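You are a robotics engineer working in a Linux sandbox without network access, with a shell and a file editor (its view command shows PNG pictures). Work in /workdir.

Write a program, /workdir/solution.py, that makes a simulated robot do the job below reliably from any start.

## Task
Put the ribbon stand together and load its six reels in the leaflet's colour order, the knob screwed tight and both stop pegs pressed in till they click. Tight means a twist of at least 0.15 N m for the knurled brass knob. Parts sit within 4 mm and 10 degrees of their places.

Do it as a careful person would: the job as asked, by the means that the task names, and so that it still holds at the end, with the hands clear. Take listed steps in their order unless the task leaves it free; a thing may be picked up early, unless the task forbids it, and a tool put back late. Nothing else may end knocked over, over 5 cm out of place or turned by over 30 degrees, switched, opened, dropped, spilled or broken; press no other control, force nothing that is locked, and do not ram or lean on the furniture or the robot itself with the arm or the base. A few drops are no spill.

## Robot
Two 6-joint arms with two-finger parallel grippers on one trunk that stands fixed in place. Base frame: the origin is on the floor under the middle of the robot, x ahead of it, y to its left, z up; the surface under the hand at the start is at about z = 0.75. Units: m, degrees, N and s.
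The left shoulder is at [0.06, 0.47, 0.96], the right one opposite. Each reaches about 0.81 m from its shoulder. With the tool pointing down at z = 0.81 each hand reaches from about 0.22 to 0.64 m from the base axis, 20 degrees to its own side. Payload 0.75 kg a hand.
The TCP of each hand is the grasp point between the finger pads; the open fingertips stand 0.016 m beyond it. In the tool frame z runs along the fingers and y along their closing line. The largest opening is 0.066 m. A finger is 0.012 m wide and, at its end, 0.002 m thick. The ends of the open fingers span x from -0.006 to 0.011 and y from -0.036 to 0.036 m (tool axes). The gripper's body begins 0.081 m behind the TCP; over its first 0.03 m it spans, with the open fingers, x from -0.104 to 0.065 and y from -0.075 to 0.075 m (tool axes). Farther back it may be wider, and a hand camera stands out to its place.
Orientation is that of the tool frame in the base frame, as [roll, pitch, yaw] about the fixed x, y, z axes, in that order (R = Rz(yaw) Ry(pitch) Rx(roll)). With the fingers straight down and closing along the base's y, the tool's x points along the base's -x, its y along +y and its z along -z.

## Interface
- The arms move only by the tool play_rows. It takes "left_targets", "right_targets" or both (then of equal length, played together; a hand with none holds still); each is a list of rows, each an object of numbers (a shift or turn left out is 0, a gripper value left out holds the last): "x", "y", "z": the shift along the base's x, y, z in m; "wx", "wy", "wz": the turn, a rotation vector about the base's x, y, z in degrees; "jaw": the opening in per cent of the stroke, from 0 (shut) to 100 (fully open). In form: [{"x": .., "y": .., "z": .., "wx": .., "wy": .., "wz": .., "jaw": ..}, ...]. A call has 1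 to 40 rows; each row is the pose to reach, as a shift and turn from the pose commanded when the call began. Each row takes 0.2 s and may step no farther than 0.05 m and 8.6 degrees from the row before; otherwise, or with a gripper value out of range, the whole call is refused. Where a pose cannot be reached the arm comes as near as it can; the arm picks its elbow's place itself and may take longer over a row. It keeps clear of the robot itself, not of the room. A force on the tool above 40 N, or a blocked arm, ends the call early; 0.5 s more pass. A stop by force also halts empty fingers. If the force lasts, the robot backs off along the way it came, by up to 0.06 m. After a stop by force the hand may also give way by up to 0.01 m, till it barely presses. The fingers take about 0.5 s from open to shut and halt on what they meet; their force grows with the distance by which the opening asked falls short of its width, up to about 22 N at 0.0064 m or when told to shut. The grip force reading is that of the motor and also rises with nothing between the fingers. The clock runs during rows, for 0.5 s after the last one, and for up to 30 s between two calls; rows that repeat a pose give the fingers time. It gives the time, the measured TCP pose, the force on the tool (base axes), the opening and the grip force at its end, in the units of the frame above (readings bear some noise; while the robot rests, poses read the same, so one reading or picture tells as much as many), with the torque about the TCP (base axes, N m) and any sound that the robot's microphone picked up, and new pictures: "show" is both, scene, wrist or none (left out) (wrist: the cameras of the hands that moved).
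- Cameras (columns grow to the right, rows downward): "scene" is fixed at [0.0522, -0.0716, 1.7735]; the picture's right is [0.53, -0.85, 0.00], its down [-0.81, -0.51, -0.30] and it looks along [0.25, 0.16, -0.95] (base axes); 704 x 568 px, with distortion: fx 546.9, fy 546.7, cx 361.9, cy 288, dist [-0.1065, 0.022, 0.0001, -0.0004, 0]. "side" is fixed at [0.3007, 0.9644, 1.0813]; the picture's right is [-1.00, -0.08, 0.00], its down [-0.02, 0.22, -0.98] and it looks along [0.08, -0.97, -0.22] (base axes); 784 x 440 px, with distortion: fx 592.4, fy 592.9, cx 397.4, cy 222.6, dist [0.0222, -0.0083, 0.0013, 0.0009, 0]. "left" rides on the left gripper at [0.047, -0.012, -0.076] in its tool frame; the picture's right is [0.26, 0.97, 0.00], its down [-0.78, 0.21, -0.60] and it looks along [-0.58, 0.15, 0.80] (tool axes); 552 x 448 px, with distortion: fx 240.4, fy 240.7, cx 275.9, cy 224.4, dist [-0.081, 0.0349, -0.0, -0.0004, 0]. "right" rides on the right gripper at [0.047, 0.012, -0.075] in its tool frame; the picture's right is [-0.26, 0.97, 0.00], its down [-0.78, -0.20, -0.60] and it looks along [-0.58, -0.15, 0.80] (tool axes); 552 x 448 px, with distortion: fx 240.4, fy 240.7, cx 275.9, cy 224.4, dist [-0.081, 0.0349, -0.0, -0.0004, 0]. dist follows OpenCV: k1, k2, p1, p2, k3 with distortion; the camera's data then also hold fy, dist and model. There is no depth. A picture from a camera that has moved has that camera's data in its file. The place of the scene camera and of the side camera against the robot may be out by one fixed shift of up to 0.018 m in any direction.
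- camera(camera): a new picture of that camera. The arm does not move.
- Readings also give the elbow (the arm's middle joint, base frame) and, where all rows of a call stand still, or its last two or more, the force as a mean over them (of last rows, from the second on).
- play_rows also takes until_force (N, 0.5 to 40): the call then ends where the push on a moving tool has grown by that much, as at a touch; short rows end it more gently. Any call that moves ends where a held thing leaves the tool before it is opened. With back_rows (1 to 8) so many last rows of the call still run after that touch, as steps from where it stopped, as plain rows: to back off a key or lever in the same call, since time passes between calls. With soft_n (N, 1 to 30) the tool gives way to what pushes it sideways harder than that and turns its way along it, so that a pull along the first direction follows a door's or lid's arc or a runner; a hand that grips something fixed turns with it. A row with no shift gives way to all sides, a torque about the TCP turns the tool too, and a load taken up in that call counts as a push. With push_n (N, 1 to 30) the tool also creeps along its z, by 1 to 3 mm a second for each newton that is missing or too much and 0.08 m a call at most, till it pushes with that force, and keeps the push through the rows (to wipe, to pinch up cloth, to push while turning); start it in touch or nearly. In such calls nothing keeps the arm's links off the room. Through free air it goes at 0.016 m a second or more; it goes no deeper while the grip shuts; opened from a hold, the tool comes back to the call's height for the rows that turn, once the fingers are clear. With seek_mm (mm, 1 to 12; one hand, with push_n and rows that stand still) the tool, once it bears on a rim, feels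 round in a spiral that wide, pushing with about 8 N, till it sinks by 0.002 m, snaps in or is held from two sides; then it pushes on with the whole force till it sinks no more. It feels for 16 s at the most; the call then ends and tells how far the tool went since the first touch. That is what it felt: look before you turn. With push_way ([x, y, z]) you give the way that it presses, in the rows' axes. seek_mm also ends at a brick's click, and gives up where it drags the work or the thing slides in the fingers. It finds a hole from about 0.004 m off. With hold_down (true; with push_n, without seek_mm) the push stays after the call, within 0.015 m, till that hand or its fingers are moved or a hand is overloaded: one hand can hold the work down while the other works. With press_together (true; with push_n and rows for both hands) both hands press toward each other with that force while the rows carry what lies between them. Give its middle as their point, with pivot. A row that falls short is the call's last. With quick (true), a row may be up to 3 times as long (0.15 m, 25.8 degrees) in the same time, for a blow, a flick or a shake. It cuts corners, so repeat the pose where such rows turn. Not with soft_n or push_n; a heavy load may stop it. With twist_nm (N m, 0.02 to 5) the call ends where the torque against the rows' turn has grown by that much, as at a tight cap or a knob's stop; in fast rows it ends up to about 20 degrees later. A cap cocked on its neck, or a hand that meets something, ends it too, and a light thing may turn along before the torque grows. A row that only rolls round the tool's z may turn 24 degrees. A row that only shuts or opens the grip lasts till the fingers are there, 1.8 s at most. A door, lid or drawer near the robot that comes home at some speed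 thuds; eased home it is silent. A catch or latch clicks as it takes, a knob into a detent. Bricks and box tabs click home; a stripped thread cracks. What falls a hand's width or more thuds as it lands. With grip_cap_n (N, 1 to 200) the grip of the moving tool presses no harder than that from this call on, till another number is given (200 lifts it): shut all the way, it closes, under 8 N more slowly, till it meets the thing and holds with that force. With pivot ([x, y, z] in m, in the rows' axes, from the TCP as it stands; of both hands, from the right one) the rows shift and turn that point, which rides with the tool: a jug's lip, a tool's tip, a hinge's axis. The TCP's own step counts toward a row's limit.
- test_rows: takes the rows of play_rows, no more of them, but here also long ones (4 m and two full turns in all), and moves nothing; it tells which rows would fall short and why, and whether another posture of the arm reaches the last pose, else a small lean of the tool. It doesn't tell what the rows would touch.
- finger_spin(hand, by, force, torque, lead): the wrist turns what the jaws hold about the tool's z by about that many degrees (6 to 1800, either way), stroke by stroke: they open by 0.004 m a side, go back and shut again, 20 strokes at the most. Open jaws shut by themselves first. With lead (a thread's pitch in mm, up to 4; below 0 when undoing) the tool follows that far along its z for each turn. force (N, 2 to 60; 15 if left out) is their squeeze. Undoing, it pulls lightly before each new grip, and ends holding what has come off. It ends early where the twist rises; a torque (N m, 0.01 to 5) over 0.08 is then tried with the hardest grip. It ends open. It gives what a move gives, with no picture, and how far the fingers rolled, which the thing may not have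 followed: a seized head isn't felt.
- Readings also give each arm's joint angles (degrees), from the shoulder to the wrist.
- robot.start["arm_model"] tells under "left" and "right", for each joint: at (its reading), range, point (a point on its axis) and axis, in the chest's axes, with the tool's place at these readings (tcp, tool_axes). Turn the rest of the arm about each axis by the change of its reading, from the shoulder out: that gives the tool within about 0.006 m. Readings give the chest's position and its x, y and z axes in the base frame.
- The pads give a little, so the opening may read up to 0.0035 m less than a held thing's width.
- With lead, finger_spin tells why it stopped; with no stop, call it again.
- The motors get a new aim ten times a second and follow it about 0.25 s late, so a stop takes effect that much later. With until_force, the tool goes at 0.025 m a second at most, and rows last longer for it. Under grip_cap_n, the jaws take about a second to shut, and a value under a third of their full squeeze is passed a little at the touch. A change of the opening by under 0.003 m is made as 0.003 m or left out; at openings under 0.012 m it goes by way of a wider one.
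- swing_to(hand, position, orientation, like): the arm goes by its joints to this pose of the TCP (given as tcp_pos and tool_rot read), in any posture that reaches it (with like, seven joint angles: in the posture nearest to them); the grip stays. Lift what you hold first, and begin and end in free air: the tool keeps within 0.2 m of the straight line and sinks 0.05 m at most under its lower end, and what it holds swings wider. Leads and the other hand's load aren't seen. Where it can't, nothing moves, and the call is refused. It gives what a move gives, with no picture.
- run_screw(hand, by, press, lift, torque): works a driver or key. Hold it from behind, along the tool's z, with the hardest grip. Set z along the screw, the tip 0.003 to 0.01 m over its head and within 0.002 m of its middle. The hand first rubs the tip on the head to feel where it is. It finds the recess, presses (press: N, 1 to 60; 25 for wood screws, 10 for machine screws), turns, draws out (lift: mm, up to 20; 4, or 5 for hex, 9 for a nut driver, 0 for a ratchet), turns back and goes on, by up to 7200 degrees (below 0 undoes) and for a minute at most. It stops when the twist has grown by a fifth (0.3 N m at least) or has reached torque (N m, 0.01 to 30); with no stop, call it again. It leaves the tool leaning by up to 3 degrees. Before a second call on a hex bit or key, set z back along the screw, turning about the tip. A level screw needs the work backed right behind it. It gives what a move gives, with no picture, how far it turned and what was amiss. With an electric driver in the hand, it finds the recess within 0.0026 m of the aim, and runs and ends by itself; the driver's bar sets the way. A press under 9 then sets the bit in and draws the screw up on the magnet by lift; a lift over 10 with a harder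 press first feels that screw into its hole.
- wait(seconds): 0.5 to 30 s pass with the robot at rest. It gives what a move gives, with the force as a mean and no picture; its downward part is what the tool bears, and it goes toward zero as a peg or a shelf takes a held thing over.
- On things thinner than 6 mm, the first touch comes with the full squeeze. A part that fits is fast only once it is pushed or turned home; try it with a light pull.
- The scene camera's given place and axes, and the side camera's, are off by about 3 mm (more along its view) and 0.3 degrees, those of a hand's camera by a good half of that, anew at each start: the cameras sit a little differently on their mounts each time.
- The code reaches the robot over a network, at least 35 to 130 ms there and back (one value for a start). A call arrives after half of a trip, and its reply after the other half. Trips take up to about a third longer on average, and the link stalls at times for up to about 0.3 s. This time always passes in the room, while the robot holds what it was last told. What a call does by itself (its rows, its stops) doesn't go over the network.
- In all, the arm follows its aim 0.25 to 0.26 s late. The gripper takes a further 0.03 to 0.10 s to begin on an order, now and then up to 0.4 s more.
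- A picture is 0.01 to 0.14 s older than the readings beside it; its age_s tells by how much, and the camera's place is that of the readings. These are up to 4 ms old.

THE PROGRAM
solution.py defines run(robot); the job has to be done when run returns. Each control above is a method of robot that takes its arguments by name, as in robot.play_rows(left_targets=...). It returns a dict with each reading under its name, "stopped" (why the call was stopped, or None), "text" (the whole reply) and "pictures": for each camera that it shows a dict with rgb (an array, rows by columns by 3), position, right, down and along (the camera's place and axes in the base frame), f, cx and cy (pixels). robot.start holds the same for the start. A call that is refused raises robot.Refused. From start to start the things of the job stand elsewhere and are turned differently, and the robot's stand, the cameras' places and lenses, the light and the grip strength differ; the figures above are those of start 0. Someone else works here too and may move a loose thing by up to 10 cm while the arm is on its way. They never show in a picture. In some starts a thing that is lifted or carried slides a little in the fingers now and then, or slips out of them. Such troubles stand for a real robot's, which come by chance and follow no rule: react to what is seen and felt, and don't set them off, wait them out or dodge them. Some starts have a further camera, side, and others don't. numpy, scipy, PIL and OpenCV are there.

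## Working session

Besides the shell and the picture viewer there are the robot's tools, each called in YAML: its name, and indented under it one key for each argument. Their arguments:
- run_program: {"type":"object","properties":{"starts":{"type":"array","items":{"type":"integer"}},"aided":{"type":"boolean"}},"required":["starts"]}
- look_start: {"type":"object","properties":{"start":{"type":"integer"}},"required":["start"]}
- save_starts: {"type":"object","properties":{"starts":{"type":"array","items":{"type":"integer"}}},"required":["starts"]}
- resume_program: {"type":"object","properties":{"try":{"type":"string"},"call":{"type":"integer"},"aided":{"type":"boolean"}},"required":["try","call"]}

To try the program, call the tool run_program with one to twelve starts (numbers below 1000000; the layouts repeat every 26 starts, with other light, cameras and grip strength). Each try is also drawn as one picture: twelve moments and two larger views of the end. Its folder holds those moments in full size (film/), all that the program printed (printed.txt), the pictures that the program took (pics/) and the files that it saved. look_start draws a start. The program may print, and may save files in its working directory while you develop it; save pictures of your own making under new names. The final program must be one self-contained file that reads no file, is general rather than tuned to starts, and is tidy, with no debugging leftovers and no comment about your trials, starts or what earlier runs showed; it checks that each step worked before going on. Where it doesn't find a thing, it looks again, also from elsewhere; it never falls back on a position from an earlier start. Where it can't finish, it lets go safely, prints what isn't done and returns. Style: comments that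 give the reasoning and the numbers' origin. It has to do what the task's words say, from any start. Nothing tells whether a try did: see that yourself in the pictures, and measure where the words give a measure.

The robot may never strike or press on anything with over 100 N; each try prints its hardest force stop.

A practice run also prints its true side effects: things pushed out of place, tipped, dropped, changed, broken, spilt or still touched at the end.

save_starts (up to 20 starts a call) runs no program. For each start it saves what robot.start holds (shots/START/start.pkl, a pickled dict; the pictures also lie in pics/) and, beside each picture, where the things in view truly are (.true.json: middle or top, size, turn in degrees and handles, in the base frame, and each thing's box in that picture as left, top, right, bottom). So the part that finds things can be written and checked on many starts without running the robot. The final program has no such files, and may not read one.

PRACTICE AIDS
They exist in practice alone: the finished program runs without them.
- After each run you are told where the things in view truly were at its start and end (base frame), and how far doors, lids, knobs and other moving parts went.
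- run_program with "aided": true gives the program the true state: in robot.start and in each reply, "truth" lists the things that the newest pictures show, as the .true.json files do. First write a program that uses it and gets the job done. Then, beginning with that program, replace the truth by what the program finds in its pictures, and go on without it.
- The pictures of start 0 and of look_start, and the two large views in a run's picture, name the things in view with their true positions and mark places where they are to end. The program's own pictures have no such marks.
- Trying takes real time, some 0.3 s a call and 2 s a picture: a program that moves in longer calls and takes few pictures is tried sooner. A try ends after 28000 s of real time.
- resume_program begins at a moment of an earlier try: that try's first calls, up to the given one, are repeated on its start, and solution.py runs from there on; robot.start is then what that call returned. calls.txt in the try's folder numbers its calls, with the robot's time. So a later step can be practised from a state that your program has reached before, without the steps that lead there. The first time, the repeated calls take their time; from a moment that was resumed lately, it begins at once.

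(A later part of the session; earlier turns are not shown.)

```bash
cd /workdir; cat src/e_arm.py
```

```text
# ---------------------------------------------------------------------------
# Keeping clear: the arm as balls among the things' shapes.
# ---------------------------------------------------------------------------
class Trouble(Exception):
    """A step did not work; the caller may look again and retry."""


class Refusal(Trouble):
    """The robot would not take a call; nothing has moved."""


class Obstacles:
    """Things to keep clear of, and a map of how far each cell of the table lies from unknown clutter."""

    def __init__(self, things, clutter):
        self.bodies, self.clutter = [(thing.shape, thing.pose) for thing in things], clutter

    def clearance(self, centres, radii):
        """The room round each ball, counted up to 5 cm."""
        points, radii = centres.reshape(-1, 3), np.broadcast_to(radii, centres.shape[:-1]).ravel()
        room = np.full(len(points), 0.05)
        for shape, T in self.bodies:
            near = np.flatnonzero(np.linalg.norm(points - T[:3, 3], axis=1) < shape.size + 0.05 + radii)
            room[near] = np.minimum(room[near], shape.distance(apply(inv(T), points[near])) - radii[near])
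        return room.reshape(centres.shape[:-1])

    def crowding(self, centres, radii):
        """How deep each ball is in the clutter, if that is 5 cm high."""
        above = np.maximum(centres[..., 2] - TABLE - 0.05, 0)
        return np.maximum(radii + 0.005 - np.hypot(self.clutter[cell_of(centres)], above), 0)


# The robot refuses to come nearer to its own platform than this box.
PLATFORM = Kind(Shape().box((-0.2, -0.6, 0.0), (0.187, 0.6, 0.842), "steel", edges=False))

FINGER_BALLS = np.array([(0.004, 0.002, 0.012, 0.004), (0.004, 0.003, 0.003, 0.007), (0.003, 0.006, -0.011, 0.011),
                         (0.009, 0.012, -0.028, 0.011), (-0.006, 0.012, -0.028, 0.011),
                         (0.016, 0.014, -0.052, 0.017), (-0.008, 0.014, -0.052, 0.017), (0.0, 0.014, -0.072, 0.02)])


def gripper_balls(hand, width):
    """Fingers, rail, body, wrist, the small camera (+x) and the big bracket (-x), in tool axes."""
    fingers = [np.column_stack([on_finger(FINGER_BALLS[:, :3], sign, width), FINGER_BALLS[:, 3]]) for sign in (-1, 1)]
    lens = -0.012 * SIDE[hand]
    body = [(0.0, y, -0.098, 0.021) for y in (-0.057, -0.028, 0.0, 0.028, 0.057)] + [
        (-0.005, -0.02, -0.125, 0.033), (-0.005, 0.02, -0.125, 0.033), (-0.005, 0, -0.16, 0.036), (0, 0, -0.2, 0.045),
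        (0.052, lens, -0.082, 0.015), (0.033, lens, -0.088, 0.009), (-0.045, 0, -0.135, 0.018),
        (-0.087, -0.009, -0.116, 0.02), (-0.087, 0.009, -0.116, 0.02), (-0.07, 0, -0.135, 0.024)]
    return np.vstack(fingers + [body])


def moved_balls(T, balls):
    """The centres of balls carried by one pose or many."""
    return balls[:, :3] @ np.swapaxes(T[..., :3, :3], -1, -2) + T[..., None, :3, 3]


# ---------------------------------------------------------------------------
# One arm. Its joints read true but for a fixed offset each, which the pictures reveal;
# all poses here are true ones.
# ---------------------------------------------------------------------------
STROKE = 0.066
GRIP = vec(0.004, 0.0, 0.012)     # the middle of the pads' ends, in tool axes
FOREARM_BALLS = np.array([(0.15, 0.047), (0.3, 0.04), (0.5, 0.025), (0.7, 0.03), (1.0, 0.045)])  # share, radius
PARKED = vec(-20, -15, 100, 0, 85, 0)     # swung out to its own side, out of the scene camera's view of the parts


class Arm:
    def __init__(self, cell, hand, start):
        self.cell, self.hand = cell, hand
        self.offset = np.zeros(6)
        self.table = None       # the table's colour in this hand's camera
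        self.way_out = None     # the pose in free air that the hand can go straight back to from its work
        self.read(start)
        # `aim` is the posture last commanded; `bias` is how far the dead bands' edges lie off their usual place.
        self.bias = np.zeros((2, 6))
        self.aim = self.q + self.band(self.q).mean(0)
        self.given_mount = inv(forward(hand, self.q)[0]) @ Picture(start["pictures"][hand]).place
        self.mount = self.given_mount

    def read(self, reply):
        self.width = reply[self.hand + "_grip_width"]
        self.torque = np.array(reply[self.hand + "_wrist_torque"], float)
        self.q = np.delete(np.array(reply[self.hand + "_joint angles"], float), 2)
        turn = Rotation.from_euler("xyz", reply[self.hand + "_tool_rot"], degrees=True).as_matrix()
        # The angles read to 0.1 degree (1 mm at the hand), the pose to 0.1 mm: take the angles from it.
        q = inverse(self.hand, pose(turn, reply[self.hand + "_tcp_pos"]))
        if np.abs(q - self.q).max() < 3.0:
            self.q = q

    def tool(self, q=None):
        return forward(self.hand, (self.q if q is None else q) + self.offset)[0]

    @property
    def pose(self):
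        return self.tool()

    def margins(self, T):
        """The readings at which the tool is at T, and how far each lies inside its range.

        Under 15 degrees of wrist bend the robot might flip the wrist; a nearly straight elbow
        (at 11 degrees) can't be steered outward.
        """
        q = wrap(inverse(self.hand, T) - self.offset)
        low = np.maximum(JOINT_LOW, (-180, -180, 18 - self.offset[2], -180, 11, -180))
        return q, np.minimum(q - low, JOINT_HIGH - q)

    def posture(self, T, margin=2.0):
        q, margins = self.margins(T)
        return q if margins.min() > margin else None

    def balls(self, q, width, load=np.zeros((0, 4))):
        """Centres and radii: the fingers first, then the gripper, its load and the forearm."""
        T, elbow, wrist = forward(self.hand, q + self.offset)
        hand = np.vstack([gripper_balls(self.hand, width), load])
        forearm = wrist[..., None, :] + FOREARM_BALLS[:, :1] * (elbow - wrist)[..., None, :]
        return np.concatenate([moved_balls(T, hand), forearm], -2), np.concatenate([hand[:, 3], FOREARM_BALLS[:, 1]])

    def off_platform(self, q, width):
        """The room to the platform as the robot reckons it, which is without the offsets."""
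        centres, radii = self.balls(q - self.offset, width)
        return (PLATFORM.shape.distance(centres) - radii).min(-1)

    def strain(self, runs, width, obstacles):
        """How awkward each run of tool poses is, from 0 up; infinite where it can't be done.

        A joint within 25 degrees of its end costs up to 2, and so does a gap of under 15 mm.
        """
        q, margins = self.margins(runs)
        # The last 10 degrees of the elbow give only 5 mm of reach; they are kept for corrections.
        margins = margins.min(-2) - (0, 0, 10, 0, 3, 0)
        cost = 2 * (np.maximum(1 - margins / 25, 0) ** 2).sum(-1) + 0.3 * ((q[..., 3::2] / (120, 180)) ** 2).sum(-1).max(-1)
        cost[(margins.min(-1) < 4) | (np.ptp(q, axis=-2).max(-1) > 90)] = np.inf
        able = np.isfinite(cost)
        centres, radii = self.balls(q[able], width)
        over_table = (centres[..., 2] - radii - TABLE)[..., 2 * len(FINGER_BALLS):]
        room = np.minimum(obstacles.clearance(centres, radii).min((1, 2)), over_table.min((1, 2)))
        room = np.minimum(room, self.off_platform(q[able], width).min(1))
        cost[able] += np.where(room > 0.001, 2 * np.maximum(1 - room / 0.015, 0) ** 2, np.inf)
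        cost[able] += 300 * obstacles.crowding(centres, radii).max((1, 2))
        return cost

    def band(self, q):
        """Command minus reading (degrees) at which each joint starts to turn down and up.

        The joints are springs with dry friction. At the shoulder, sag and friction grow
        with how far out the elbow and the wrist are; the figures are from small test moves.
        """
        _, elbow, wrist = forward(self.hand, q)
        out_elbow, out_wrist = (norm((p - shoulder(self.hand))[:2]) for p in (elbow, wrist))
        return self.bias + np.array([(-0.14, -0.4 - 4.7 * out_wrist, -0.78, -0.18, -0.28, -0.2),
                                     (0.14, 0.15 - 2.4 * out_elbow, 0.18, 0.22, 0.20, 0.22)])

    def aims(self, postures):
        """The commands that lead the joints through these postures, each dead band taken up."""
        q, slack, commands = self.q.copy(), self.aim - self.q, []
        for goal in postures:
            low, high = self.band(goal)
            moves = np.abs(goal - q) > 0.1
            slack = np.clip(np.where(moves, np.where(goal > q, high, low), slack), low, high)
            q = np.where(moves, goal, q)
            commands.append(q + slack)
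        return commands

    def play(self, commands, jaw=None, **options):
        """One call of rows through the commanded postures."""
        start = forward(self.hand, self.aim)[0]
        rows = []
        for command in commands:
            T = forward(self.hand, command)[0]
            values = np.concatenate([T[:3, 3] - start[:3, 3], rotvec(T[:3, :3] @ start[:3, :3].T)])
            rows.append(dict(zip(("x", "y", "z", "wx", "wy", "wz"), map(float, values))))
            if jaw is not None:
                rows[-1]["jaw"] = float(np.clip(100 * jaw / STROKE, 0, 100))
        reply = self.cell.call("play_rows", **{self.hand + "_targets": rows}, **options)
        self.aim = commands[-1]
        if reply["stopped"]:
            self.relax()
        return reply

    def swing(self, command):
        """Command a posture outright. Rows leave each joint some 0.2 degrees off its aim, this 0.05."""
        T = forward(self.hand, command)[0]
        angles = Rotation.from_matrix(T[:3, :3]).as_euler("xyz", degrees=True)
        try:
            reply = self.cell.call("swing_to", hand=self.hand, position=T[:3, 3].tolist(),
                                   orientation=angles.tolist(), like=np.insert(command, 2, 0.0).tolist())
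        except Refusal:
            return self.play([command] * 2)
        self.aim = command
        if reply["stopped"]:
            self.aim = self.q + self.band(self.q).mean(0)
            raise Trouble(f"the {self.hand} arm was stopped: {reply['stopped']}")
        return reply

    def relax(self):
        """Command the present posture, so that the arm bears on nothing."""
        self.swing(self.q + self.band(self.q).mean(0))

    def follow(self, postures, jaw=None, rest=1, **options):
        """Go through the postures, a row each, and stand for `rest` more rows."""
        commands = []
        for command in self.aims(postures):
            last = commands[-1] if commands else self.aim
            distance, angle = gap(forward(self.hand, last)[0], forward(self.hand, command)[0])
            parts = int(max(distance / 0.045, angle / 8.0)) + 1
            commands += [last + (command - last) * (k + 1) / parts for k in range(parts)]
        commands += [commands[-1]] * rest
        # A row's turn is counted from the call's start, so no call may turn the tool half a turn.
        for first in range(0, len(commands), 21):
            reply = self.play(commands[first:first + 21], jaw, **options)
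            if reply["stopped"]:
                raise Trouble(f"the {self.hand} arm was stopped: {reply['stopped']}")
        return reply

    def line(self, A, B, step, margin=1.0):
        """Postures along the straight way from pose A to pose B, or None if it leaves the arm's range."""
        distance, angle = gap(A, B)
        count = int(max(distance / step, angle / 4.0)) + 1
        postures = [self.posture(between(A, B, (k + 1) / count), margin) for k in range(count)]
        if any(q is None for q in postures) or any(np.abs(a - b).max() > 60 for a, b in zip(postures, postures[1:])):
            return None
        return postures

    def glide(self, T, step=0.008, **options):
        """Go straight to T, `step` m a row."""
        postures = self.line(self.tool(), T, step)
        if postures is None or np.abs(postures[0] - self.q).max() > 60:
            raise Trouble(f"the {self.hand} arm can't go straight to its goal")
        return self.follow(postures, **options)

    def stroke(self, T, tip, way, length):
        """A joint step that takes tool point `tip` `length` along `way` and turns every joint by a sure amount.

        A joint that hardly turns may rest anywhere in its dead band, so the tool may tilt
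        by a degree about the tip to give each joint something to do.
        """
        q = self.posture(T, 0.0)
        now, probes = self.tool(q), [self.tool(q + 0.01 * d) for d in np.eye(6)]
        J = np.array([np.concatenate([apply(P, tip) - apply(now, tip), rotvec(P[:3, :3] @ now[:3, :3].T)])
                      for P in probes]).T / 0.01
        turns = np.random.default_rng(0).normal(0, 1, (400, 3))
        turns /= np.linalg.norm(turns, axis=1)[:, None]
        steps = np.linalg.solve(J, np.column_stack([np.tile(way * length, (400, 1)), turns]).T).T
        return steps[np.argmax((np.abs(steps[:, :5]) / (0.15, 0.25, 0.3, 0.45, 0.35)).min(1))]

    def settle(self, T, tip=GRIP, way=-UP, within=0.0005, along=0.0015, tries=5):
        """Bring tool point `tip` to its place at pose T, to `within` across `way` and `along` along it.

        The arm backs off 5 mm and comes in along `way`. Friction then holds every joint back
        by the same amount each time (to 0.25 mm at the hand), so each miss corrects the next run.
        """
        if self.posture(T, 1.0) is None:
            raise Trouble(f"the {self.hand} arm can't reach its goal")
        step = self.stroke(T, tip, way, 0.004)
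        if gap(self.tool(), T)[0] > 0.008 or gap(self.tool(), T)[1] > 4.0:
            self.glide(shifted(T, -0.005 * way), rest=0)
        for attempt in range(tries):
            q = self.posture(T, 0.0)
            low, high = self.band(q)
            self.swing(q - 1.3 * step + np.where(step > 0, low, high))
            self.swing(q + np.where(step > 0, high, low))
            self.bias[(step > 0).astype(int), np.arange(6)] += (0.9 if attempt == 0 else 0.6) * (q - self.q)
            self.bias = np.clip(self.bias, -1.5, 1.5)
            miss = apply(T, tip) - apply(self.tool(), tip)
            if norm(np.cross(miss, way)) < within and abs(miss @ way) < along:
                return True
        return False

    def set_jaw(self, width, rows=3, **options):
        return self.play([self.aim] * rows, jaw=width, **options)

    def roll(self, angle, step, **options):
        """Turn the last joint alone by `angle`, `step` degrees a row; a stop ends it."""
        count = math.ceil(abs(angle) / step)
        commands = [self.aim + vec(0, 0, 0, 0, 0, angle * (k + 1) / count) for k in range(count)]
        for first in range(0, count, int(170 / step)):
            reply = self.play(commands[first:first + int(170 / step)], **options)
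            if reply["stopped"]:
                break
        return reply

    def withdraw(self):
        way_out, self.way_out = self.way_out, None
        for share in (1.0, 0.6, 0.3) if way_out is not None else ():
            if self.line(self.pose, between(self.pose, way_out, share), 0.008):
                return self.glide(between(self.pose, way_out, share))

    def route(self, goal, obstacles, width, load):
        """Postures that lead to the goal posture with 15 mm of room, or as much as the two ends have."""
        def room(postures):
            centres, radii = self.balls(np.array(postures), width, load)
            least = np.minimum(obstacles.clearance(centres, radii), centres[..., 2] - radii - TABLE - 0.015).min(-1)
            return np.minimum(least, self.off_platform(np.array(postures), width))

        def clear(corners):
            postures = []
            for a, b in zip(corners, corners[1:]):
                count = int(max(np.abs(b - a)[:3].sum() / 2.0, np.abs(b - a)[3:].sum() / 6.0)) + 1
                postures += [a + (b - a) * (k + 1) / count for k in range(count)]
            ramp = 0.001 * np.arange(len(postures))
            return np.all(room(postures) > np.minimum(np.minimum(ends[0] + ramp, ends[1] + ramp[::-1]), 0.015))

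        def raised(q, lift):
            # Drawing the shoulder back lifts the hand; the wrist makes up for it.
            return np.clip(q + (0, -lift, 0, 0, lift * math.cos(math.radians(q[3])), 0),
                           np.maximum(JOINT_LOW + 5, (-180, -180, 25, -180, 15, -180)), JOINT_HIGH - 5)

        def options():
            straight = self.line(self.tool(), self.tool(goal), 0.02) if len(load) else None
            if straight and np.abs(straight[0] - self.q).max() < 30:
                yield straight[:-1]
            for a, b in ((0, 0), (8, 0), (0, 8), (8, 8), (16, 0), (0, 16), (16, 8), (8, 16), (16, 16), (25, 25)):
                yield [raised(self.q, a)] * (a > 0) + [raised(goal, b)] * (b > 0)
            generator = np.random.default_rng(0)
            for _ in range(400):
                yield [raised(q + generator.normal(0, 1, 6) * (10, 0, 12, 12, 12, 15), generator.uniform(5, 35))
                       for q in (self.q, goal)]

        ends = room([self.q, goal]) - 0.002
        for vias in options():
            if clear([self.q] + vias + [goal]):
                return [self.q] + vias + [goal]
        raise Trouble(f"the {self.hand} arm finds no free way")

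    def travel(self, goal, obstacles, load, jaw=None):
        """Go to a posture round the obstacles, easing in at the end."""
        corners = self.route(goal, obstacles, max(self.width, jaw or 0.0), load)
        postures = []
        for a, b in zip(corners, corners[1:]):
            length = max(np.abs(b - a) / (5.0, 5.0, 7.0, 7.0, 8.0, 12.0))
            count = int(max(length, gap(self.tool(a), self.tool(b))[1] / 7.0)) + 1
            shares = (np.arange(count) + 1) / count
            if b is goal:
                shares = np.concatenate([shares[:-1], 1 - vec(0.4, 0.1, 0) / count])
            postures += [a + (b - a) * share for share in shares]
        self.bias *= 0.5
        self.follow(postures, jaw)
        if np.abs(self.q - goal).max() > 8.0:
            raise Trouble(f"the {self.hand} arm did not get where it was sent")

    def look(self):
        """A picture of the hand's camera, with its true place and the fingers masked."""
        picture = Picture(self.cell.call("camera", camera=self.hand)["pictures"][self.hand])
        picture.q, picture.opening = self.q, self.width
        return self.place(picture)

    def place(self, picture):
        picture.place, picture.table = self.tool(picture.q) @ self.mount, self.table
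        picture.hidden = finger_mask(picture, self.mount, picture.opening)
        return picture

    def find_mount(self, pictures):
        """Where the camera truly sits, from the open fingers' outline; it may be 8 mm out along its view."""
        outline, spread = finger_outline(self.width), vec(0.05, 0.05, 0.05, 0.003, 0.003, 0.005)
        # The lightest of all views has the fingers on a light ground; cutting off the dark tones
        # wipes out the edges between their own faces.
        lightest = np.max([picture.rgb for picture in pictures], axis=0)
        flat = pictures[0].showing(np.maximum(lightest, 0.5 * np.percentile(lightest, 75)))
        rough = max((fit_shape(flat, outline, inv(shifted(self.given_mount, (0, y, z))), spread, (10, 7, 4, 3),
                               prior=inv(self.given_mount))
                     for y in (-0.003, 0.0, 0.003) for z in (-0.005, 0.0, 0.005)), key=lambda fit: fit.share)
        fits = [fit_shape(picture.showing(picture.rgb), outline, rough.X, spread, (2, 2), prior=inv(self.given_mount))
                for picture in pictures]
        places = [inv(fit.X)[:3, 3] for fit in fits if fit.share > 0.7]
        if places:
            self.mount = pose(self.given_mount[:3, :3], np.median(places, axis=0))
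        return bool(places)
```

```bash
cd /workdir; cat src/i_job.py src/z_main.py
```

```text
# ---------------------------------------------------------------------------
# The job, in the leaflet's steps. Each step may be begun again after trouble.
# ---------------------------------------------------------------------------
Step = namedtuple("Step", "name way work")
PUSHING_TIP = vec(0.0094, 0, 0.016)     # the fingertips' edge that leads when the tilted hand pushes a reel
PRESSING_TIP = vec(-0.0004, 0, 0.016)   # and their other edge, which is then the lowest
REEL_SAG = BORE_RADIUS - ROD_RADIUS     # a reel hangs on the bar
KNOB_HOLD = KNOB.rests[0].holds[0].part
# The knob's middle when 4 mm of the stud are inside it and its thread begins, and when it bears on the hub.
KNOB_PERCHED, KNOB_SEATED = STUD_TOP - 0.004 + KNOB_HEIGHT / 2, SEAT + HUB_HEIGHT + KNOB_HEIGHT / 2
KNOB_PITCH = 0.001
TIGHT = 0.16        # N m, just over what the task asks


class Job(Handler):
    dither = np.zeros(3)        # each retry aims 1 mm to another side, in case the pictures have a steady error

    def steps(self):
        order = self.cell.order
        steps = [Step("cross bar", BAR_WAY, self.fit_bar), Step("knob", KNOB_WAY, self.fit_knob)]
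        for (k, place), end in product(enumerate(REEL_PLACES), (-1, 1)):
            reel = self.cell.reels[order[3 + k] if end > 0 else order[2 - k]]
            steps.append(Step(reel.name, reel_way(end, place), partial(self.load_reel, reel, end, place)))
        return steps + [Step(f"{name} stop peg", peg_way(end), partial(self.fit_peg, end))
                        for name, end in (("first", -1), ("second", 1))]

    def sight(self, arm, reach, pivot):
        """Measure the held part and the stand in one picture, so that the arm's own error drops out."""
        cell, picture = self.cell, arm.look()
        if cell.held(arm) and not cell.measure_hold(arm, picture):
            cell.held(arm).askew = True
            raise Trouble(f"the {cell.held(arm).name} can't be made out in the fingers")
        cell.watch(picture, cell.stand, reach, pivot)
        return picture

    def sight_end(self, arm, reach, end):
        """Like sight, and then go by the bar's end itself, which is nearer and what matters."""
        cell, bar, point = self.cell, self.cell.bar, vec(end * PEG_HOLE, 0, 0)
        picture = self.sight(arm, reach, point + BAR_AXIS * UP)
        fit = fit_part(picture, bar.shape, bar.pose, vec(0.1, 0.1, 0.3, 0.0015, 0.0015, 0.001),
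                       bodies=[(thing.shape, thing.pose) for thing in cell.known(bar)], axes=bar.pose[:3, :3])
        if fit.share > bar.kind.share:
            cell.stand.put(shifted(cell.stand.pose, apply(fit.pose, point) - apply(bar.pose, point)))
        return picture

    def seen_on_stand(self, picture, part, guesses, spread):
        """Where the picture shows a part that sits on the stand, in the stand's axes."""
        stand = self.cell.stand
        fit = fit_thing(picture, part, guesses, spread, 0.0, self.cell.known(part), stand.pose[:3, :3])
        if fit.share < part.kind.share:
            raise Trouble(f"the {part.name} can't be made out on the stand")
        return inv(stand.pose) @ fit.pose

    def best_hand(self, way):
        """The arm and the turn for going back to a part that is on the stand already."""
        options = [(*self.planner.best_turn(arm, way, way.kind.rests[0].holds[0].part), arm) for arm in self.cell.arms]
        _, end, arm = min(options, key=lambda option: option[0])
        return arm, end[:3, :3]

    def advance(self, arm, T, slack):
        """Go slowly to T; a hand that falls short by more than `slack` has met something."""
        way = unit(T[:3, 3] - arm.pose[:3, 3])
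        arm.glide(T, 0.003)
        if (T[:3, 3] - arm.pose[:3, 3]) @ way > slack:
            raise Trouble(f"the {self.cell.held(arm).name} does not go on")

    # -- Bar and knob -------------------------------------------------------
    def over_stud(self, arm, turn, height):
        """Bring the held part's hole 4 mm over the stud. Gives the hand's pose for any height of its underside."""
        cell, stand, part = self.cell, self.cell.stand, self.cell.held(arm)
        top = STUD_TOP * UP

        def tool(up, aside=0.0):
            return stand.pose @ pose(turn, top + turn @ (self.dither + (0, aside, height / 2 + up))) @ inv(part.local)

        cell.move(arm, tool(0.03))
        arm.way_out = arm.pose
        self.sight(arm, 0.02, top)
        peeks = []
        for aside in (PEEK, -PEEK):
            arm.glide(tool(0.012, aside))
            self.sight(arm, 0.004, top)
            peeks.append(stand.pose)
        stand.put(between(*peeks, 0.5))
        arm.settle(tool(0.004), part.local[:3, 3], within=0.0004)
        return tool

    def fit_bar(self):
        cell, bar = self.cell, self.cell.bar
        if bar.carrier is cell.stand:
            return
        arm, turn = self.fetch(bar, BAR_WAY)
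        tool = self.over_stud(arm, turn, HUB_HEIGHT)
        self.advance(arm, tool(-0.007), 0.005)
        # Let go any higher, the bar cocks on the stud; so it is pressed onto its seat between the cheeks.
        self.advance(arm, tool(SEAT - STUD_TOP - 0.002), 0.009)
        self.sight(arm, 0.004, STUD_TOP * UP)
        # From above, heights read up to 4 mm too large; on top of the cheeks the bar would be 6 mm higher still.
        x, y, z = (inv(cell.stand.pose) @ bar.pose)[:3, 3]
        if math.hypot(x, y) > 0.003 or z > BAR_AXIS + 0.0055:
            raise Trouble("the cross bar does not reach its seat")
        arm.relax()
        bar.put(cell.stand.pose @ pose(None, BAR_AXIS * UP), cell.stand)
        self.let_go(arm, BAR.opening, arm.way_out)

    def fit_knob(self):
        cell, stand, knob = self.cell, self.cell.stand, self.cell.knob
        if knob.carrier is stand:
            arm, turn = self.best_hand(KNOB_WAY)
            cell.move(arm, stand.pose @ pose(turn, (STUD_TOP + 0.04) * UP) @ inv(KNOB_HOLD), KNOB.opening)
            arm.way_out = arm.pose
            self.sight(arm, 0.02, STUD_TOP * UP)
        else:
            arm, turn = self.fetch(knob, KNOB_WAY)
            self.start_knob(arm, turn)
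        # A fingertip that rubs on the hub could feign the stop, so two more grips must find the knob tight.
        stops = 0
        for _ in range(16):
            self.regrip(arm)
            stops = stops + 1 if (self.tighten if stops else self.wind)(arm) else 0
            arm.relax()
            if stops == 3:
                break
        else:
            raise Trouble("the knob does not come tight")
        knob.put(stand.pose @ pose(None, KNOB_SEATED * UP), stand)
        self.let_go(arm, KNOB.opening, arm.way_out)
        # The bar had 2.5 degrees of play between the cheeks; now it is fast.
        picture = self.sight(arm, 0.01, STUD_TOP * UP)
        bar = self.seen_on_stand(picture, cell.bar, [cell.bar.pose], vec(0.2, 0.2, 2.0, 0.002, 0.002, 0.002))
        cell.bar.put(stand.pose @ pose(rot_z(bearing(bar[:3, 0])), BAR_AXIS * UP), stand)
        cell.bar.firm = knob.firm = True

    def start_knob(self, arm, turn):
        """Set the knob on, give it a first turn, and try it with a light pull."""
        stand, knob = self.cell.stand, self.cell.knob

        def height():
            self.sight(arm, 0.006, STUD_TOP * UP)
            return (inv(stand.pose) @ knob.pose)[2, 3]

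        self.advance(arm, self.over_stud(arm, turn, KNOB_HEIGHT)(-0.005), 0.008)
        if height() > KNOB_PERCHED + 0.003:
            raise Trouble("the knob does not go onto the stud")
        rise = 0.0
        try:
            self.wind(arm)
            arm.relax()
            before, T = height(), arm.pose
            arm.glide(shifted(T, 0.006 * UP), 0.003)
            rise = height() - before
            if rise > 0.003:
                raise Trouble("the knob's thread does not take")
            arm.glide(T, 0.003)
        finally:
            # In doubt it counts as fast, so that the hand never carries off the stand by it.
            if rise <= 0.003 and knob.carrier is arm:
                knob.put(stand.pose @ pose(None, (KNOB_PERCHED - KNOB_PITCH / 2) * UP), stand)

    def regrip(self, arm):
        """Open, roll the wrist back to the start of its range, and shut again with the knob in the middle of the pads."""
        knob = self.cell.knob
        arm.set_jaw(KNOB.opening)
        arm.roll(165 * SIDE[arm.hand] - arm.aim[5], 20)
        for _ in range(2):
            self.sight(arm, 0.01, STUD_TOP * UP)
            R = frame(-UP, arm.pose[:3, 0])
            T = pose(R, knob.pose[:3, 3] - R @ KNOB_HOLD[:3, 3])
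            far = gap(arm.pose, T)[0] > 0.006
            arm.settle(T, within=0.001, tries=3)
            if not far:
                break
        arm.way_out = shifted(arm.pose, 0.04 * UP)
        arm.set_jaw(0.0)
        self.cell.check_grip(arm, knob)

    def turn_knob(self, arm, angle, step, twist):
        """Turn the knob clockwise; tells whether the twist rose by `twist` on the way.

        The hand goes round the knob's axis, which lies 4 mm off its own, and bears down a little, or the stand would walk.
        """
        knob, T = self.cell.knob, arm.pose
        middle = (inv(T) @ knob.pose)[:3, 3] * (1, 0, 1)
        postures = [arm.posture(T @ turned(pose(None, KNOB_PITCH * turn / 360 * UP), rot_z(turn), middle))
                    for turn in np.arange(step, angle, step)]
        postures = [q for q in postures if q is not None]
        for first in range(0, len(postures), 23):
            reply = arm.play(arm.aims(postures[first:first + 23]), twist_nm=twist, push_n=5)
            self.cell.check_grip(arm, knob)
            if reply["stopped"]:
                return True
        return False

    def wind(self, arm):
        """Use the wrist's whole range; tells whether the knob has met the hub."""
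        knob, before = self.cell.knob, arm.q[5]
        stopped = self.turn_knob(arm, 163.0 + SIDE[arm.hand] * before, 7.0, 0.1)
        if knob.carrier is not arm:
            knob.local = pose(None, max(KNOB_SEATED, knob.local[2, 3] - KNOB_PITCH * abs(arm.q[5] - before) / 360) * UP)
        return stopped

    def tighten(self, arm):
        """Tells whether the knob stands the twist that is asked.

        A stop on twist turns the wrist back a little, and the knob with it. So a plain turn follows:
        the twist grows by 0.014 N m a degree till the pads slip, at about 0.28 N m.
        """
        tight = self.turn_knob(arm, 30.0, 4.0, TIGHT)
        if tight:
            arm.roll(-SIDE[arm.hand] * 20.0, 4.0, push_n=4)
        return tight

    # -- Reels --------------------------------------------------------------
    def load_reel(self, reel, end, place):
        bar, way = self.cell.bar, reel_way(end, place)
        if reel.carrier is bar:
            held = REEL.rests[0].holds[0].part
            arm, turn = self.best_hand(way)
        else:
            arm, turn = self.fetch(reel, way)
            self.thread_reel(arm, turn, end)
            held = reel.local
            reel.put(bar.pose @ pose(turn, (0, 0, -REEL_SAG) + (inv(bar.pose) @ reel.pose)[:3, 3] * (1, 0, 0)), bar)
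            arm.set_jaw(REEL.opening)
        self.push_reel(arm, reel, turn @ held[:3, :3].T, end, place)
        reel.firm = True

    def thread_reel(self, arm, turn, end):
        """The bar's chamfer takes up 2.8 mm. The reel goes on till its outer face is 11 mm past the bar's end."""
        cell, reel, tip = self.cell, self.cell.held(arm), vec(end * BAR_END, 0, BAR_AXIS)

        def tool(x, aside=np.zeros(3)):
            return cell.bar.pose @ pose(turn, (end * x, 0, 0) + turn @ aside) @ inv(reel.local)

        cell.move(arm, tool(0.16))
        arm.way_out = arm.pose
        self.sight(arm, 0.02, tip)
        for _ in range(3):
            arm.settle(tool(0.132, self.dither), reel.local[:3, 3], -end * cell.bar.pose[:3, 0], within=0.0007, tries=3)
            self.sight(arm, 0.004, tip)
            if norm((inv(tool(0.132, self.dither) @ reel.local) @ reel.pose)[:2, 3]) < 0.0012:
                break
        self.advance(arm, tool(0.112, self.dither), 0.004)
        self.advance(arm, tool(0.090), 0.004)
        self.sight(arm, 0.004, tip)
        if norm((inv(cell.bar.pose) @ reel.pose)[:3, 3] - (end * 0.090, 0, 0)) > 0.005:
            raise Trouble(f"the {reel.name} does not go onto the bar")
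        arm.relax()

    def push_reel(self, arm, reel, turn, end, place):
        """With the fingertips astride the bar, push the reel to its place; it can't be drawn back, so in stages."""
        cell, bar = self.cell, self.cell.bar
        along = end * bar.pose[:3, 0]

        def tool(x):
            """The hand that touches a reel whose middle is at x."""
            return bar.pose @ pose(turn, (end * (x + REEL_WIDTH / 2), 0, 0) - turn @ PUSHING_TIP)

        def put(x):
            reel.local = pose(reel.local[:3, :3], (end * x, 0, -REEL_SAG))

        def measure():
            picture = self.sight(arm, 0.006, vec(end * place, 0, BAR_AXIS))
            guesses = [shifted(reel.pose, shift * along) for shift in (0.0, -0.004, 0.004, 0.008)]
            x = end * self.seen_on_stand(picture, reel, guesses, vec(2, 2, 2, 0.005, 0.0015, 0.0015))[0, 3]
            put(x)
            return x

        if arm.way_out is None:
            cell.move(arm, tool(0.125), 0.024)
            self.sight(arm, 0.02, vec(end * BAR_END, 0, BAR_AXIS))
        arm.way_out = tool(0.125)
        arm.glide(tool(end * reel.local[0, 3] + 0.015))
        arm.set_jaw(0.024)
        x = measure()
        if x > place + 0.002:
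            goal = min(x - 0.001, place + 0.006)
            arm.glide(tool(goal), 0.004)
            put(goal)
            x = measure()
        # Once the fingertips touch the reel, it goes as far as they do.
        for _ in range(4):
            if x > place + 0.0015:
                arm.glide(shifted(arm.pose, (place + 0.0005 - x) * along), 0.002)
                put(place + 0.0005)
                x = measure()
        arm.withdraw()
        if x > place + 0.003:
            raise Trouble(f"the {reel.name} stops {1000 * (x - place):.0f} mm short of its place")

    # -- Pegs ---------------------------------------------------------------
    def fit_peg(self, end):
        cell, way = self.cell, peg_way(end)
        peg = next((peg for peg in cell.pegs if peg.carrier is cell.bar and end * peg.local[0, 3] > 0), None)
        if peg is None:
            peg = min((peg for peg in cell.pegs if peg.carrier is not cell.bar),
                      key=lambda peg: -np.inf if peg.carrier else self.planner.fetch(peg, way)[0] if peg.known else np.inf)
            self.start_peg(*self.fetch(peg, way), end)
        if not peg.firm:
            self.press_peg(peg, end)

    def start_peg(self, arm, turn, end):
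        """Feel the pin into its hole, which takes up a miss of about 1.5 mm. Often it clicks at once."""
        cell, bar, peg = self.cell, self.cell.bar, self.cell.held(arm)
        hole = vec(end * PEG_HOLE, 0, ROD_RADIUS)

        def tool(up, out=0.0):
            return bar.pose @ pose(turn, hole + (end * out, 0, up) + self.dither / 2 - PEG_TIP) @ inv(peg.local)

        def tip_miss():
            return apply(inv(bar.pose) @ peg.pose, PEG_TIP) - hole

        def land(up, out):
            tip = apply(peg.local, PEG_TIP)
            arm.settle(tool(up, out), tip, within=0.0003)
            arm.swing(arm.aim + arm.stroke(tool(up, out), tip, -UP, up + 0.0045))

        cell.move(arm, tool(0.015, 0.02))
        arm.way_out = arm.pose
        self.sight_end(arm, 0.02, end)
        arm.settle(tool(0.007), apply(peg.local, PEG_TIP), tries=2)
        arm.way_out = tool(0.015)
        picture = self.sight_end(arm, 0.004, end)
        # A picture can't tell how a touch has tilted the peg, so it gets one try for each grip.
        peg.askew = True
        # The peg's distance from the camera is uncertain by 3 mm; a touch beside the hole settles it.
        sight_line = unit(apply(peg.pose, PEG_TIP) - picture.place[:3, 3])
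        land(0.004, 0.004)
        if abs(tip_miss()[2]) > 0.0035:
            raise Trouble("the stop peg does not meet the bar where it should")
        peg.put(shifted(peg.pose, -tip_miss()[2] / sight_line[2] * sight_line), arm)
        arm.glide(tool(0.004, 0.004), 0.003)
        clicks = cell.clicks
        land(0.002, 0.0)
        arm.play([arm.aim] * 3, push_n=10, push_way=[0, 0, -1], seek_mm=2.5)
        arm.relax()
        peg.firm = cell.clicks > clicks
        if not peg.firm:
            # The hand also sinks when the peg tilts over or slides up between the pads.
            cell.check_grip(arm)
            fit = fit_thing(arm.look(), peg, [shifted(peg.pose, slide * UP) for slide in (0.0, 0.003, 0.006)],
                            vec(0.1, 0.1, 0.1, 0.001, 0.001, 0.003), 0.0, cell.known(peg))
            peg.put(fit.pose, arm)
            if tip_miss()[2] > -0.003 or norm(tip_miss()[:2]) > 0.0035:
                raise Trouble("the stop peg does not find its hole")
        way_out = tool(0.01, 0.03)
        peg.put(bar.pose @ pose(turn, hole + max(tip_miss()[2], -PEG_PIN) * UP - PEG_TIP), bar)
        self.let_go(arm, PEG.opening, way_out)

    def press_peg(self, peg, end):
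        """Press on the head with the shut fingertips, since a hard push would slide the pads down its sides."""
        cell, bar = self.cell, self.cell.bar
        arm, turn = self.best_hand(peg_way(end))
        turn = turn @ PEG.rests[0].holds[0].part[:3, :3].T

        def tool(up):
            return bar.pose @ pose(turn, (end * (PEG_HOLE - 0.001), 0, ROD_RADIUS + PEG_HEAD + up) - turn @ PRESSING_TIP)

        cell.move(arm, tool(0.03), 0.0)
        arm.way_out = arm.pose
        self.sight(arm, 0.02, vec(end * PEG_HOLE, 0, BAR_AXIS))
        arm.settle(tool(PEG_PIN), PRESSING_TIP, within=0.001, tries=2)
        clicks = cell.clicks
        arm.glide(tool(0.001), 0.003)
        # It snaps at about 15 N; from 25 N on the stand would tip.
        for push in (10, 14, 18, 22):
            if cell.clicks == clicks:
                arm.play([arm.aim] * 6, push_n=push, push_way=[0, 0, -1])
        arm.relax()
        arm.withdraw()
        if cell.clicks == clicks:
            raise Trouble("the stop peg does not click")
        peg.put(bar.pose @ pose(peg.local[:3, :3], (end * PEG_HOLE, 0, ROD_RADIUS + PEG_HEAD / 2)), bar)
        peg.firm = True

    # -- Going through the steps --------------------------------------------
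    def recover(self):
        """Take the hands back into free air; fingers that shouldn't hold anything open first."""
        for arm in self.cell.arms:
            if self.cell.held(arm):
                with suppress(Trouble):
                    self.cell.check_grip(arm)
            with suppress(Trouble):
                if arm.way_out is not None:
                    arm.relax()
                    if not self.cell.held(arm):
                        arm.set_jaw(arm.width + 0.012)
                    arm.withdraw()

    def attempt(self, name, work, tries=7):
        for retry in range(tries):
            self.dither = 0.001 * heading(137.5 * retry) * (retry > 1)
            try:
                return work()
            except Trouble as trouble:
                print(f"{name}: {trouble}")
                self.recover()
        raise Trouble(f"gave up at: {name}")

    def prepare(self, steps):
        """Look at the table afresh and see that the stand stands well for the steps that are left."""
        cell = self.cell
        cell.survey()
        cell.require(cell.stand)
        ways, bare = [step.way for step in steps], cell.bar.carrier is not cell.stand
        awkward = self.planner.work_costs(cell.stand.pose[None], ways if bare else ways[:1])[0] > (4.0 if bare else 20.0)
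        for arm in cell.arms:
            part = cell.held(arm)
            if part and (awkward or part.kind is not steps[0].way.kind or part.kind is REEL and part.name != steps[0].name):
                self.set_down(arm)
                cell.survey()
        if awkward:
            self.place_stand([BAR_WAY, KNOB_WAY] * bare + END_WAYS, 4.0)
        if bare and not any(map(cell.held, cell.arms)):
            self.clear_round_stand()

    def do(self, steps):
        self.prepare(steps)
        steps[0].work()

    def finish(self):
        """Lay down whatever a hand still holds, and take the hands clear."""
        for arm in self.cell.arms:
            if self.cell.held(arm):
                self.attempt("letting go", partial(self.set_down, arm), 3)
        for arm in self.cell.arms:
            self.attempt("parking", partial(self.cell.park, arm), 3)


def run(robot):
    job, steps = Job(Cell(robot)), None
    try:
        job.attempt("finding the arms' errors", job.cell.calibrate, 3)
        job.attempt("reading the leaflet", job.cell.require, 2)
        steps = job.steps()
        while steps:
            job.attempt(steps[0].name, partial(job.do, steps))
            steps.pop(0)
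    except Trouble as trouble:
        print(trouble)
    with suppress(Trouble):
        job.finish()
    if steps == []:
        print("Done: the stand is together, loaded and pegged.")
    else:
        print("Not done:", ", ".join(step.name for step in steps) if steps else "all of the job")
```

resume_program:
  try: "034_start24"
  call: 197
  aided: true

```text
start 24: the program crashed; ended at 360 s after 4 calls; force stops 0; side effects: none; picture: runs/036_start24/film.png
truly, at the start (base frame, m): ribbon stand base middle [0.498, 0.205, 0.82], turned 81.0 degrees; cross bar middle [0.264, 0.002, 0.758], turned -93.0 degrees; purple ribbon reel middle [0.366, 0.127, 0.762], turned -115.0 degrees; blue ribbon reel middle [0.56, 0.431, 0.762], turned -168.0 degrees; green ribbon reel middle [0.366, -0.107, 0.762], turned 96.0 degrees; yellow ribbon reel middle [0.328, 0.359, 0.762], turned 79.0 degrees; pink ribbon reel middle [0.545, -0.023, 0.762], turned -25.0 degrees; red ribbon reel middle [0.528, -0.123, 0.762], turned 174.0 degrees; knurled brass knob middle [0.413, 0.062, 0.758], turned -6.0 degrees; stop peg middle [0.47, 0.021, 0.756], turned 102.0 degrees; stop peg middle [0.438, -0.095, 0.756], turned 15.0 degrees; peg block middle [0.35, 0.025, 0.758], turned -90.0 degrees; spacer strip middle [0.37, -0.35, 0.754], turned -88.0 degrees; purple album page middle [0.545, -0.34, 0.77], turned -89.0 degrees; spacer strip middle [0.37, -0.403, 0.754], turned -91.0 degrees; spacer strip middle [0.37, -0.456, 0.754], turned -89.0 degrees
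truly, at the end (base frame, m): ribbon stand base middle [0.498, 0.205, 0.82], turned 81.0 degrees; cross bar middle [0.498, 0.205, 0.873], turned -99.0 degrees; purple ribbon reel middle [0.366, 0.127, 0.762], turned -115.0 degrees; blue ribbon reel middle [0.56, 0.431, 0.762], turned -168.0 degrees; green ribbon reel middle [0.366, -0.107, 0.762], turned 96.0 degrees; yellow ribbon reel middle [0.328, 0.359, 0.762], turned 79.0 degrees; pink ribbon reel middle [0.545, -0.023, 0.762], turned -25.0 degrees; red ribbon reel middle [0.528, -0.123, 0.762], turned 174.0 degrees; knurled brass knob middle [0.498, 0.205, 0.889], turned 14.0 degrees; stop peg middle [0.47, 0.021, 0.756], turned 102.0 degrees; stop peg middle [0.438, -0.095, 0.756], turned 15.0 degrees; teal t-shirt middle [0.412, 0.552, 0.772], its own corners (two of the hem, then the upper outer ends) [[0.361, 0.545, 0.755], [0.38, 0.554, 0.752], [0.45, 0.495, 0.751], [0.328, 0.63, 0.751]], the middle of its top edge [0.46, 0.597, 0.752], 23% lying open; album back board middle [0.37, -0.65, 0.788], turned -90.0 degrees; spacer strip middle [0.37, -0.509, 0.754], turned -92.0 degrees; spacer strip middle [0.37, -0.456, 0.754], turned -89.0 degrees; spacer strip middle [0.37, -0.403, 0.754], turned -91.0 degrees
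Traceback (most recent call last):
  File "solution.py", line 2523, in run
    cell.move(arm, tool(0.03), 0.0)
    ~~~~~~~~~^^^^^^^^^^^^^^^^^^^^^^
  File "solution.py", line 1403, in move
    raise Trouble(f"the {arm.hand} arm can't reach its goal")
<run_path>.Trouble: the right arm can't reach its goal
```

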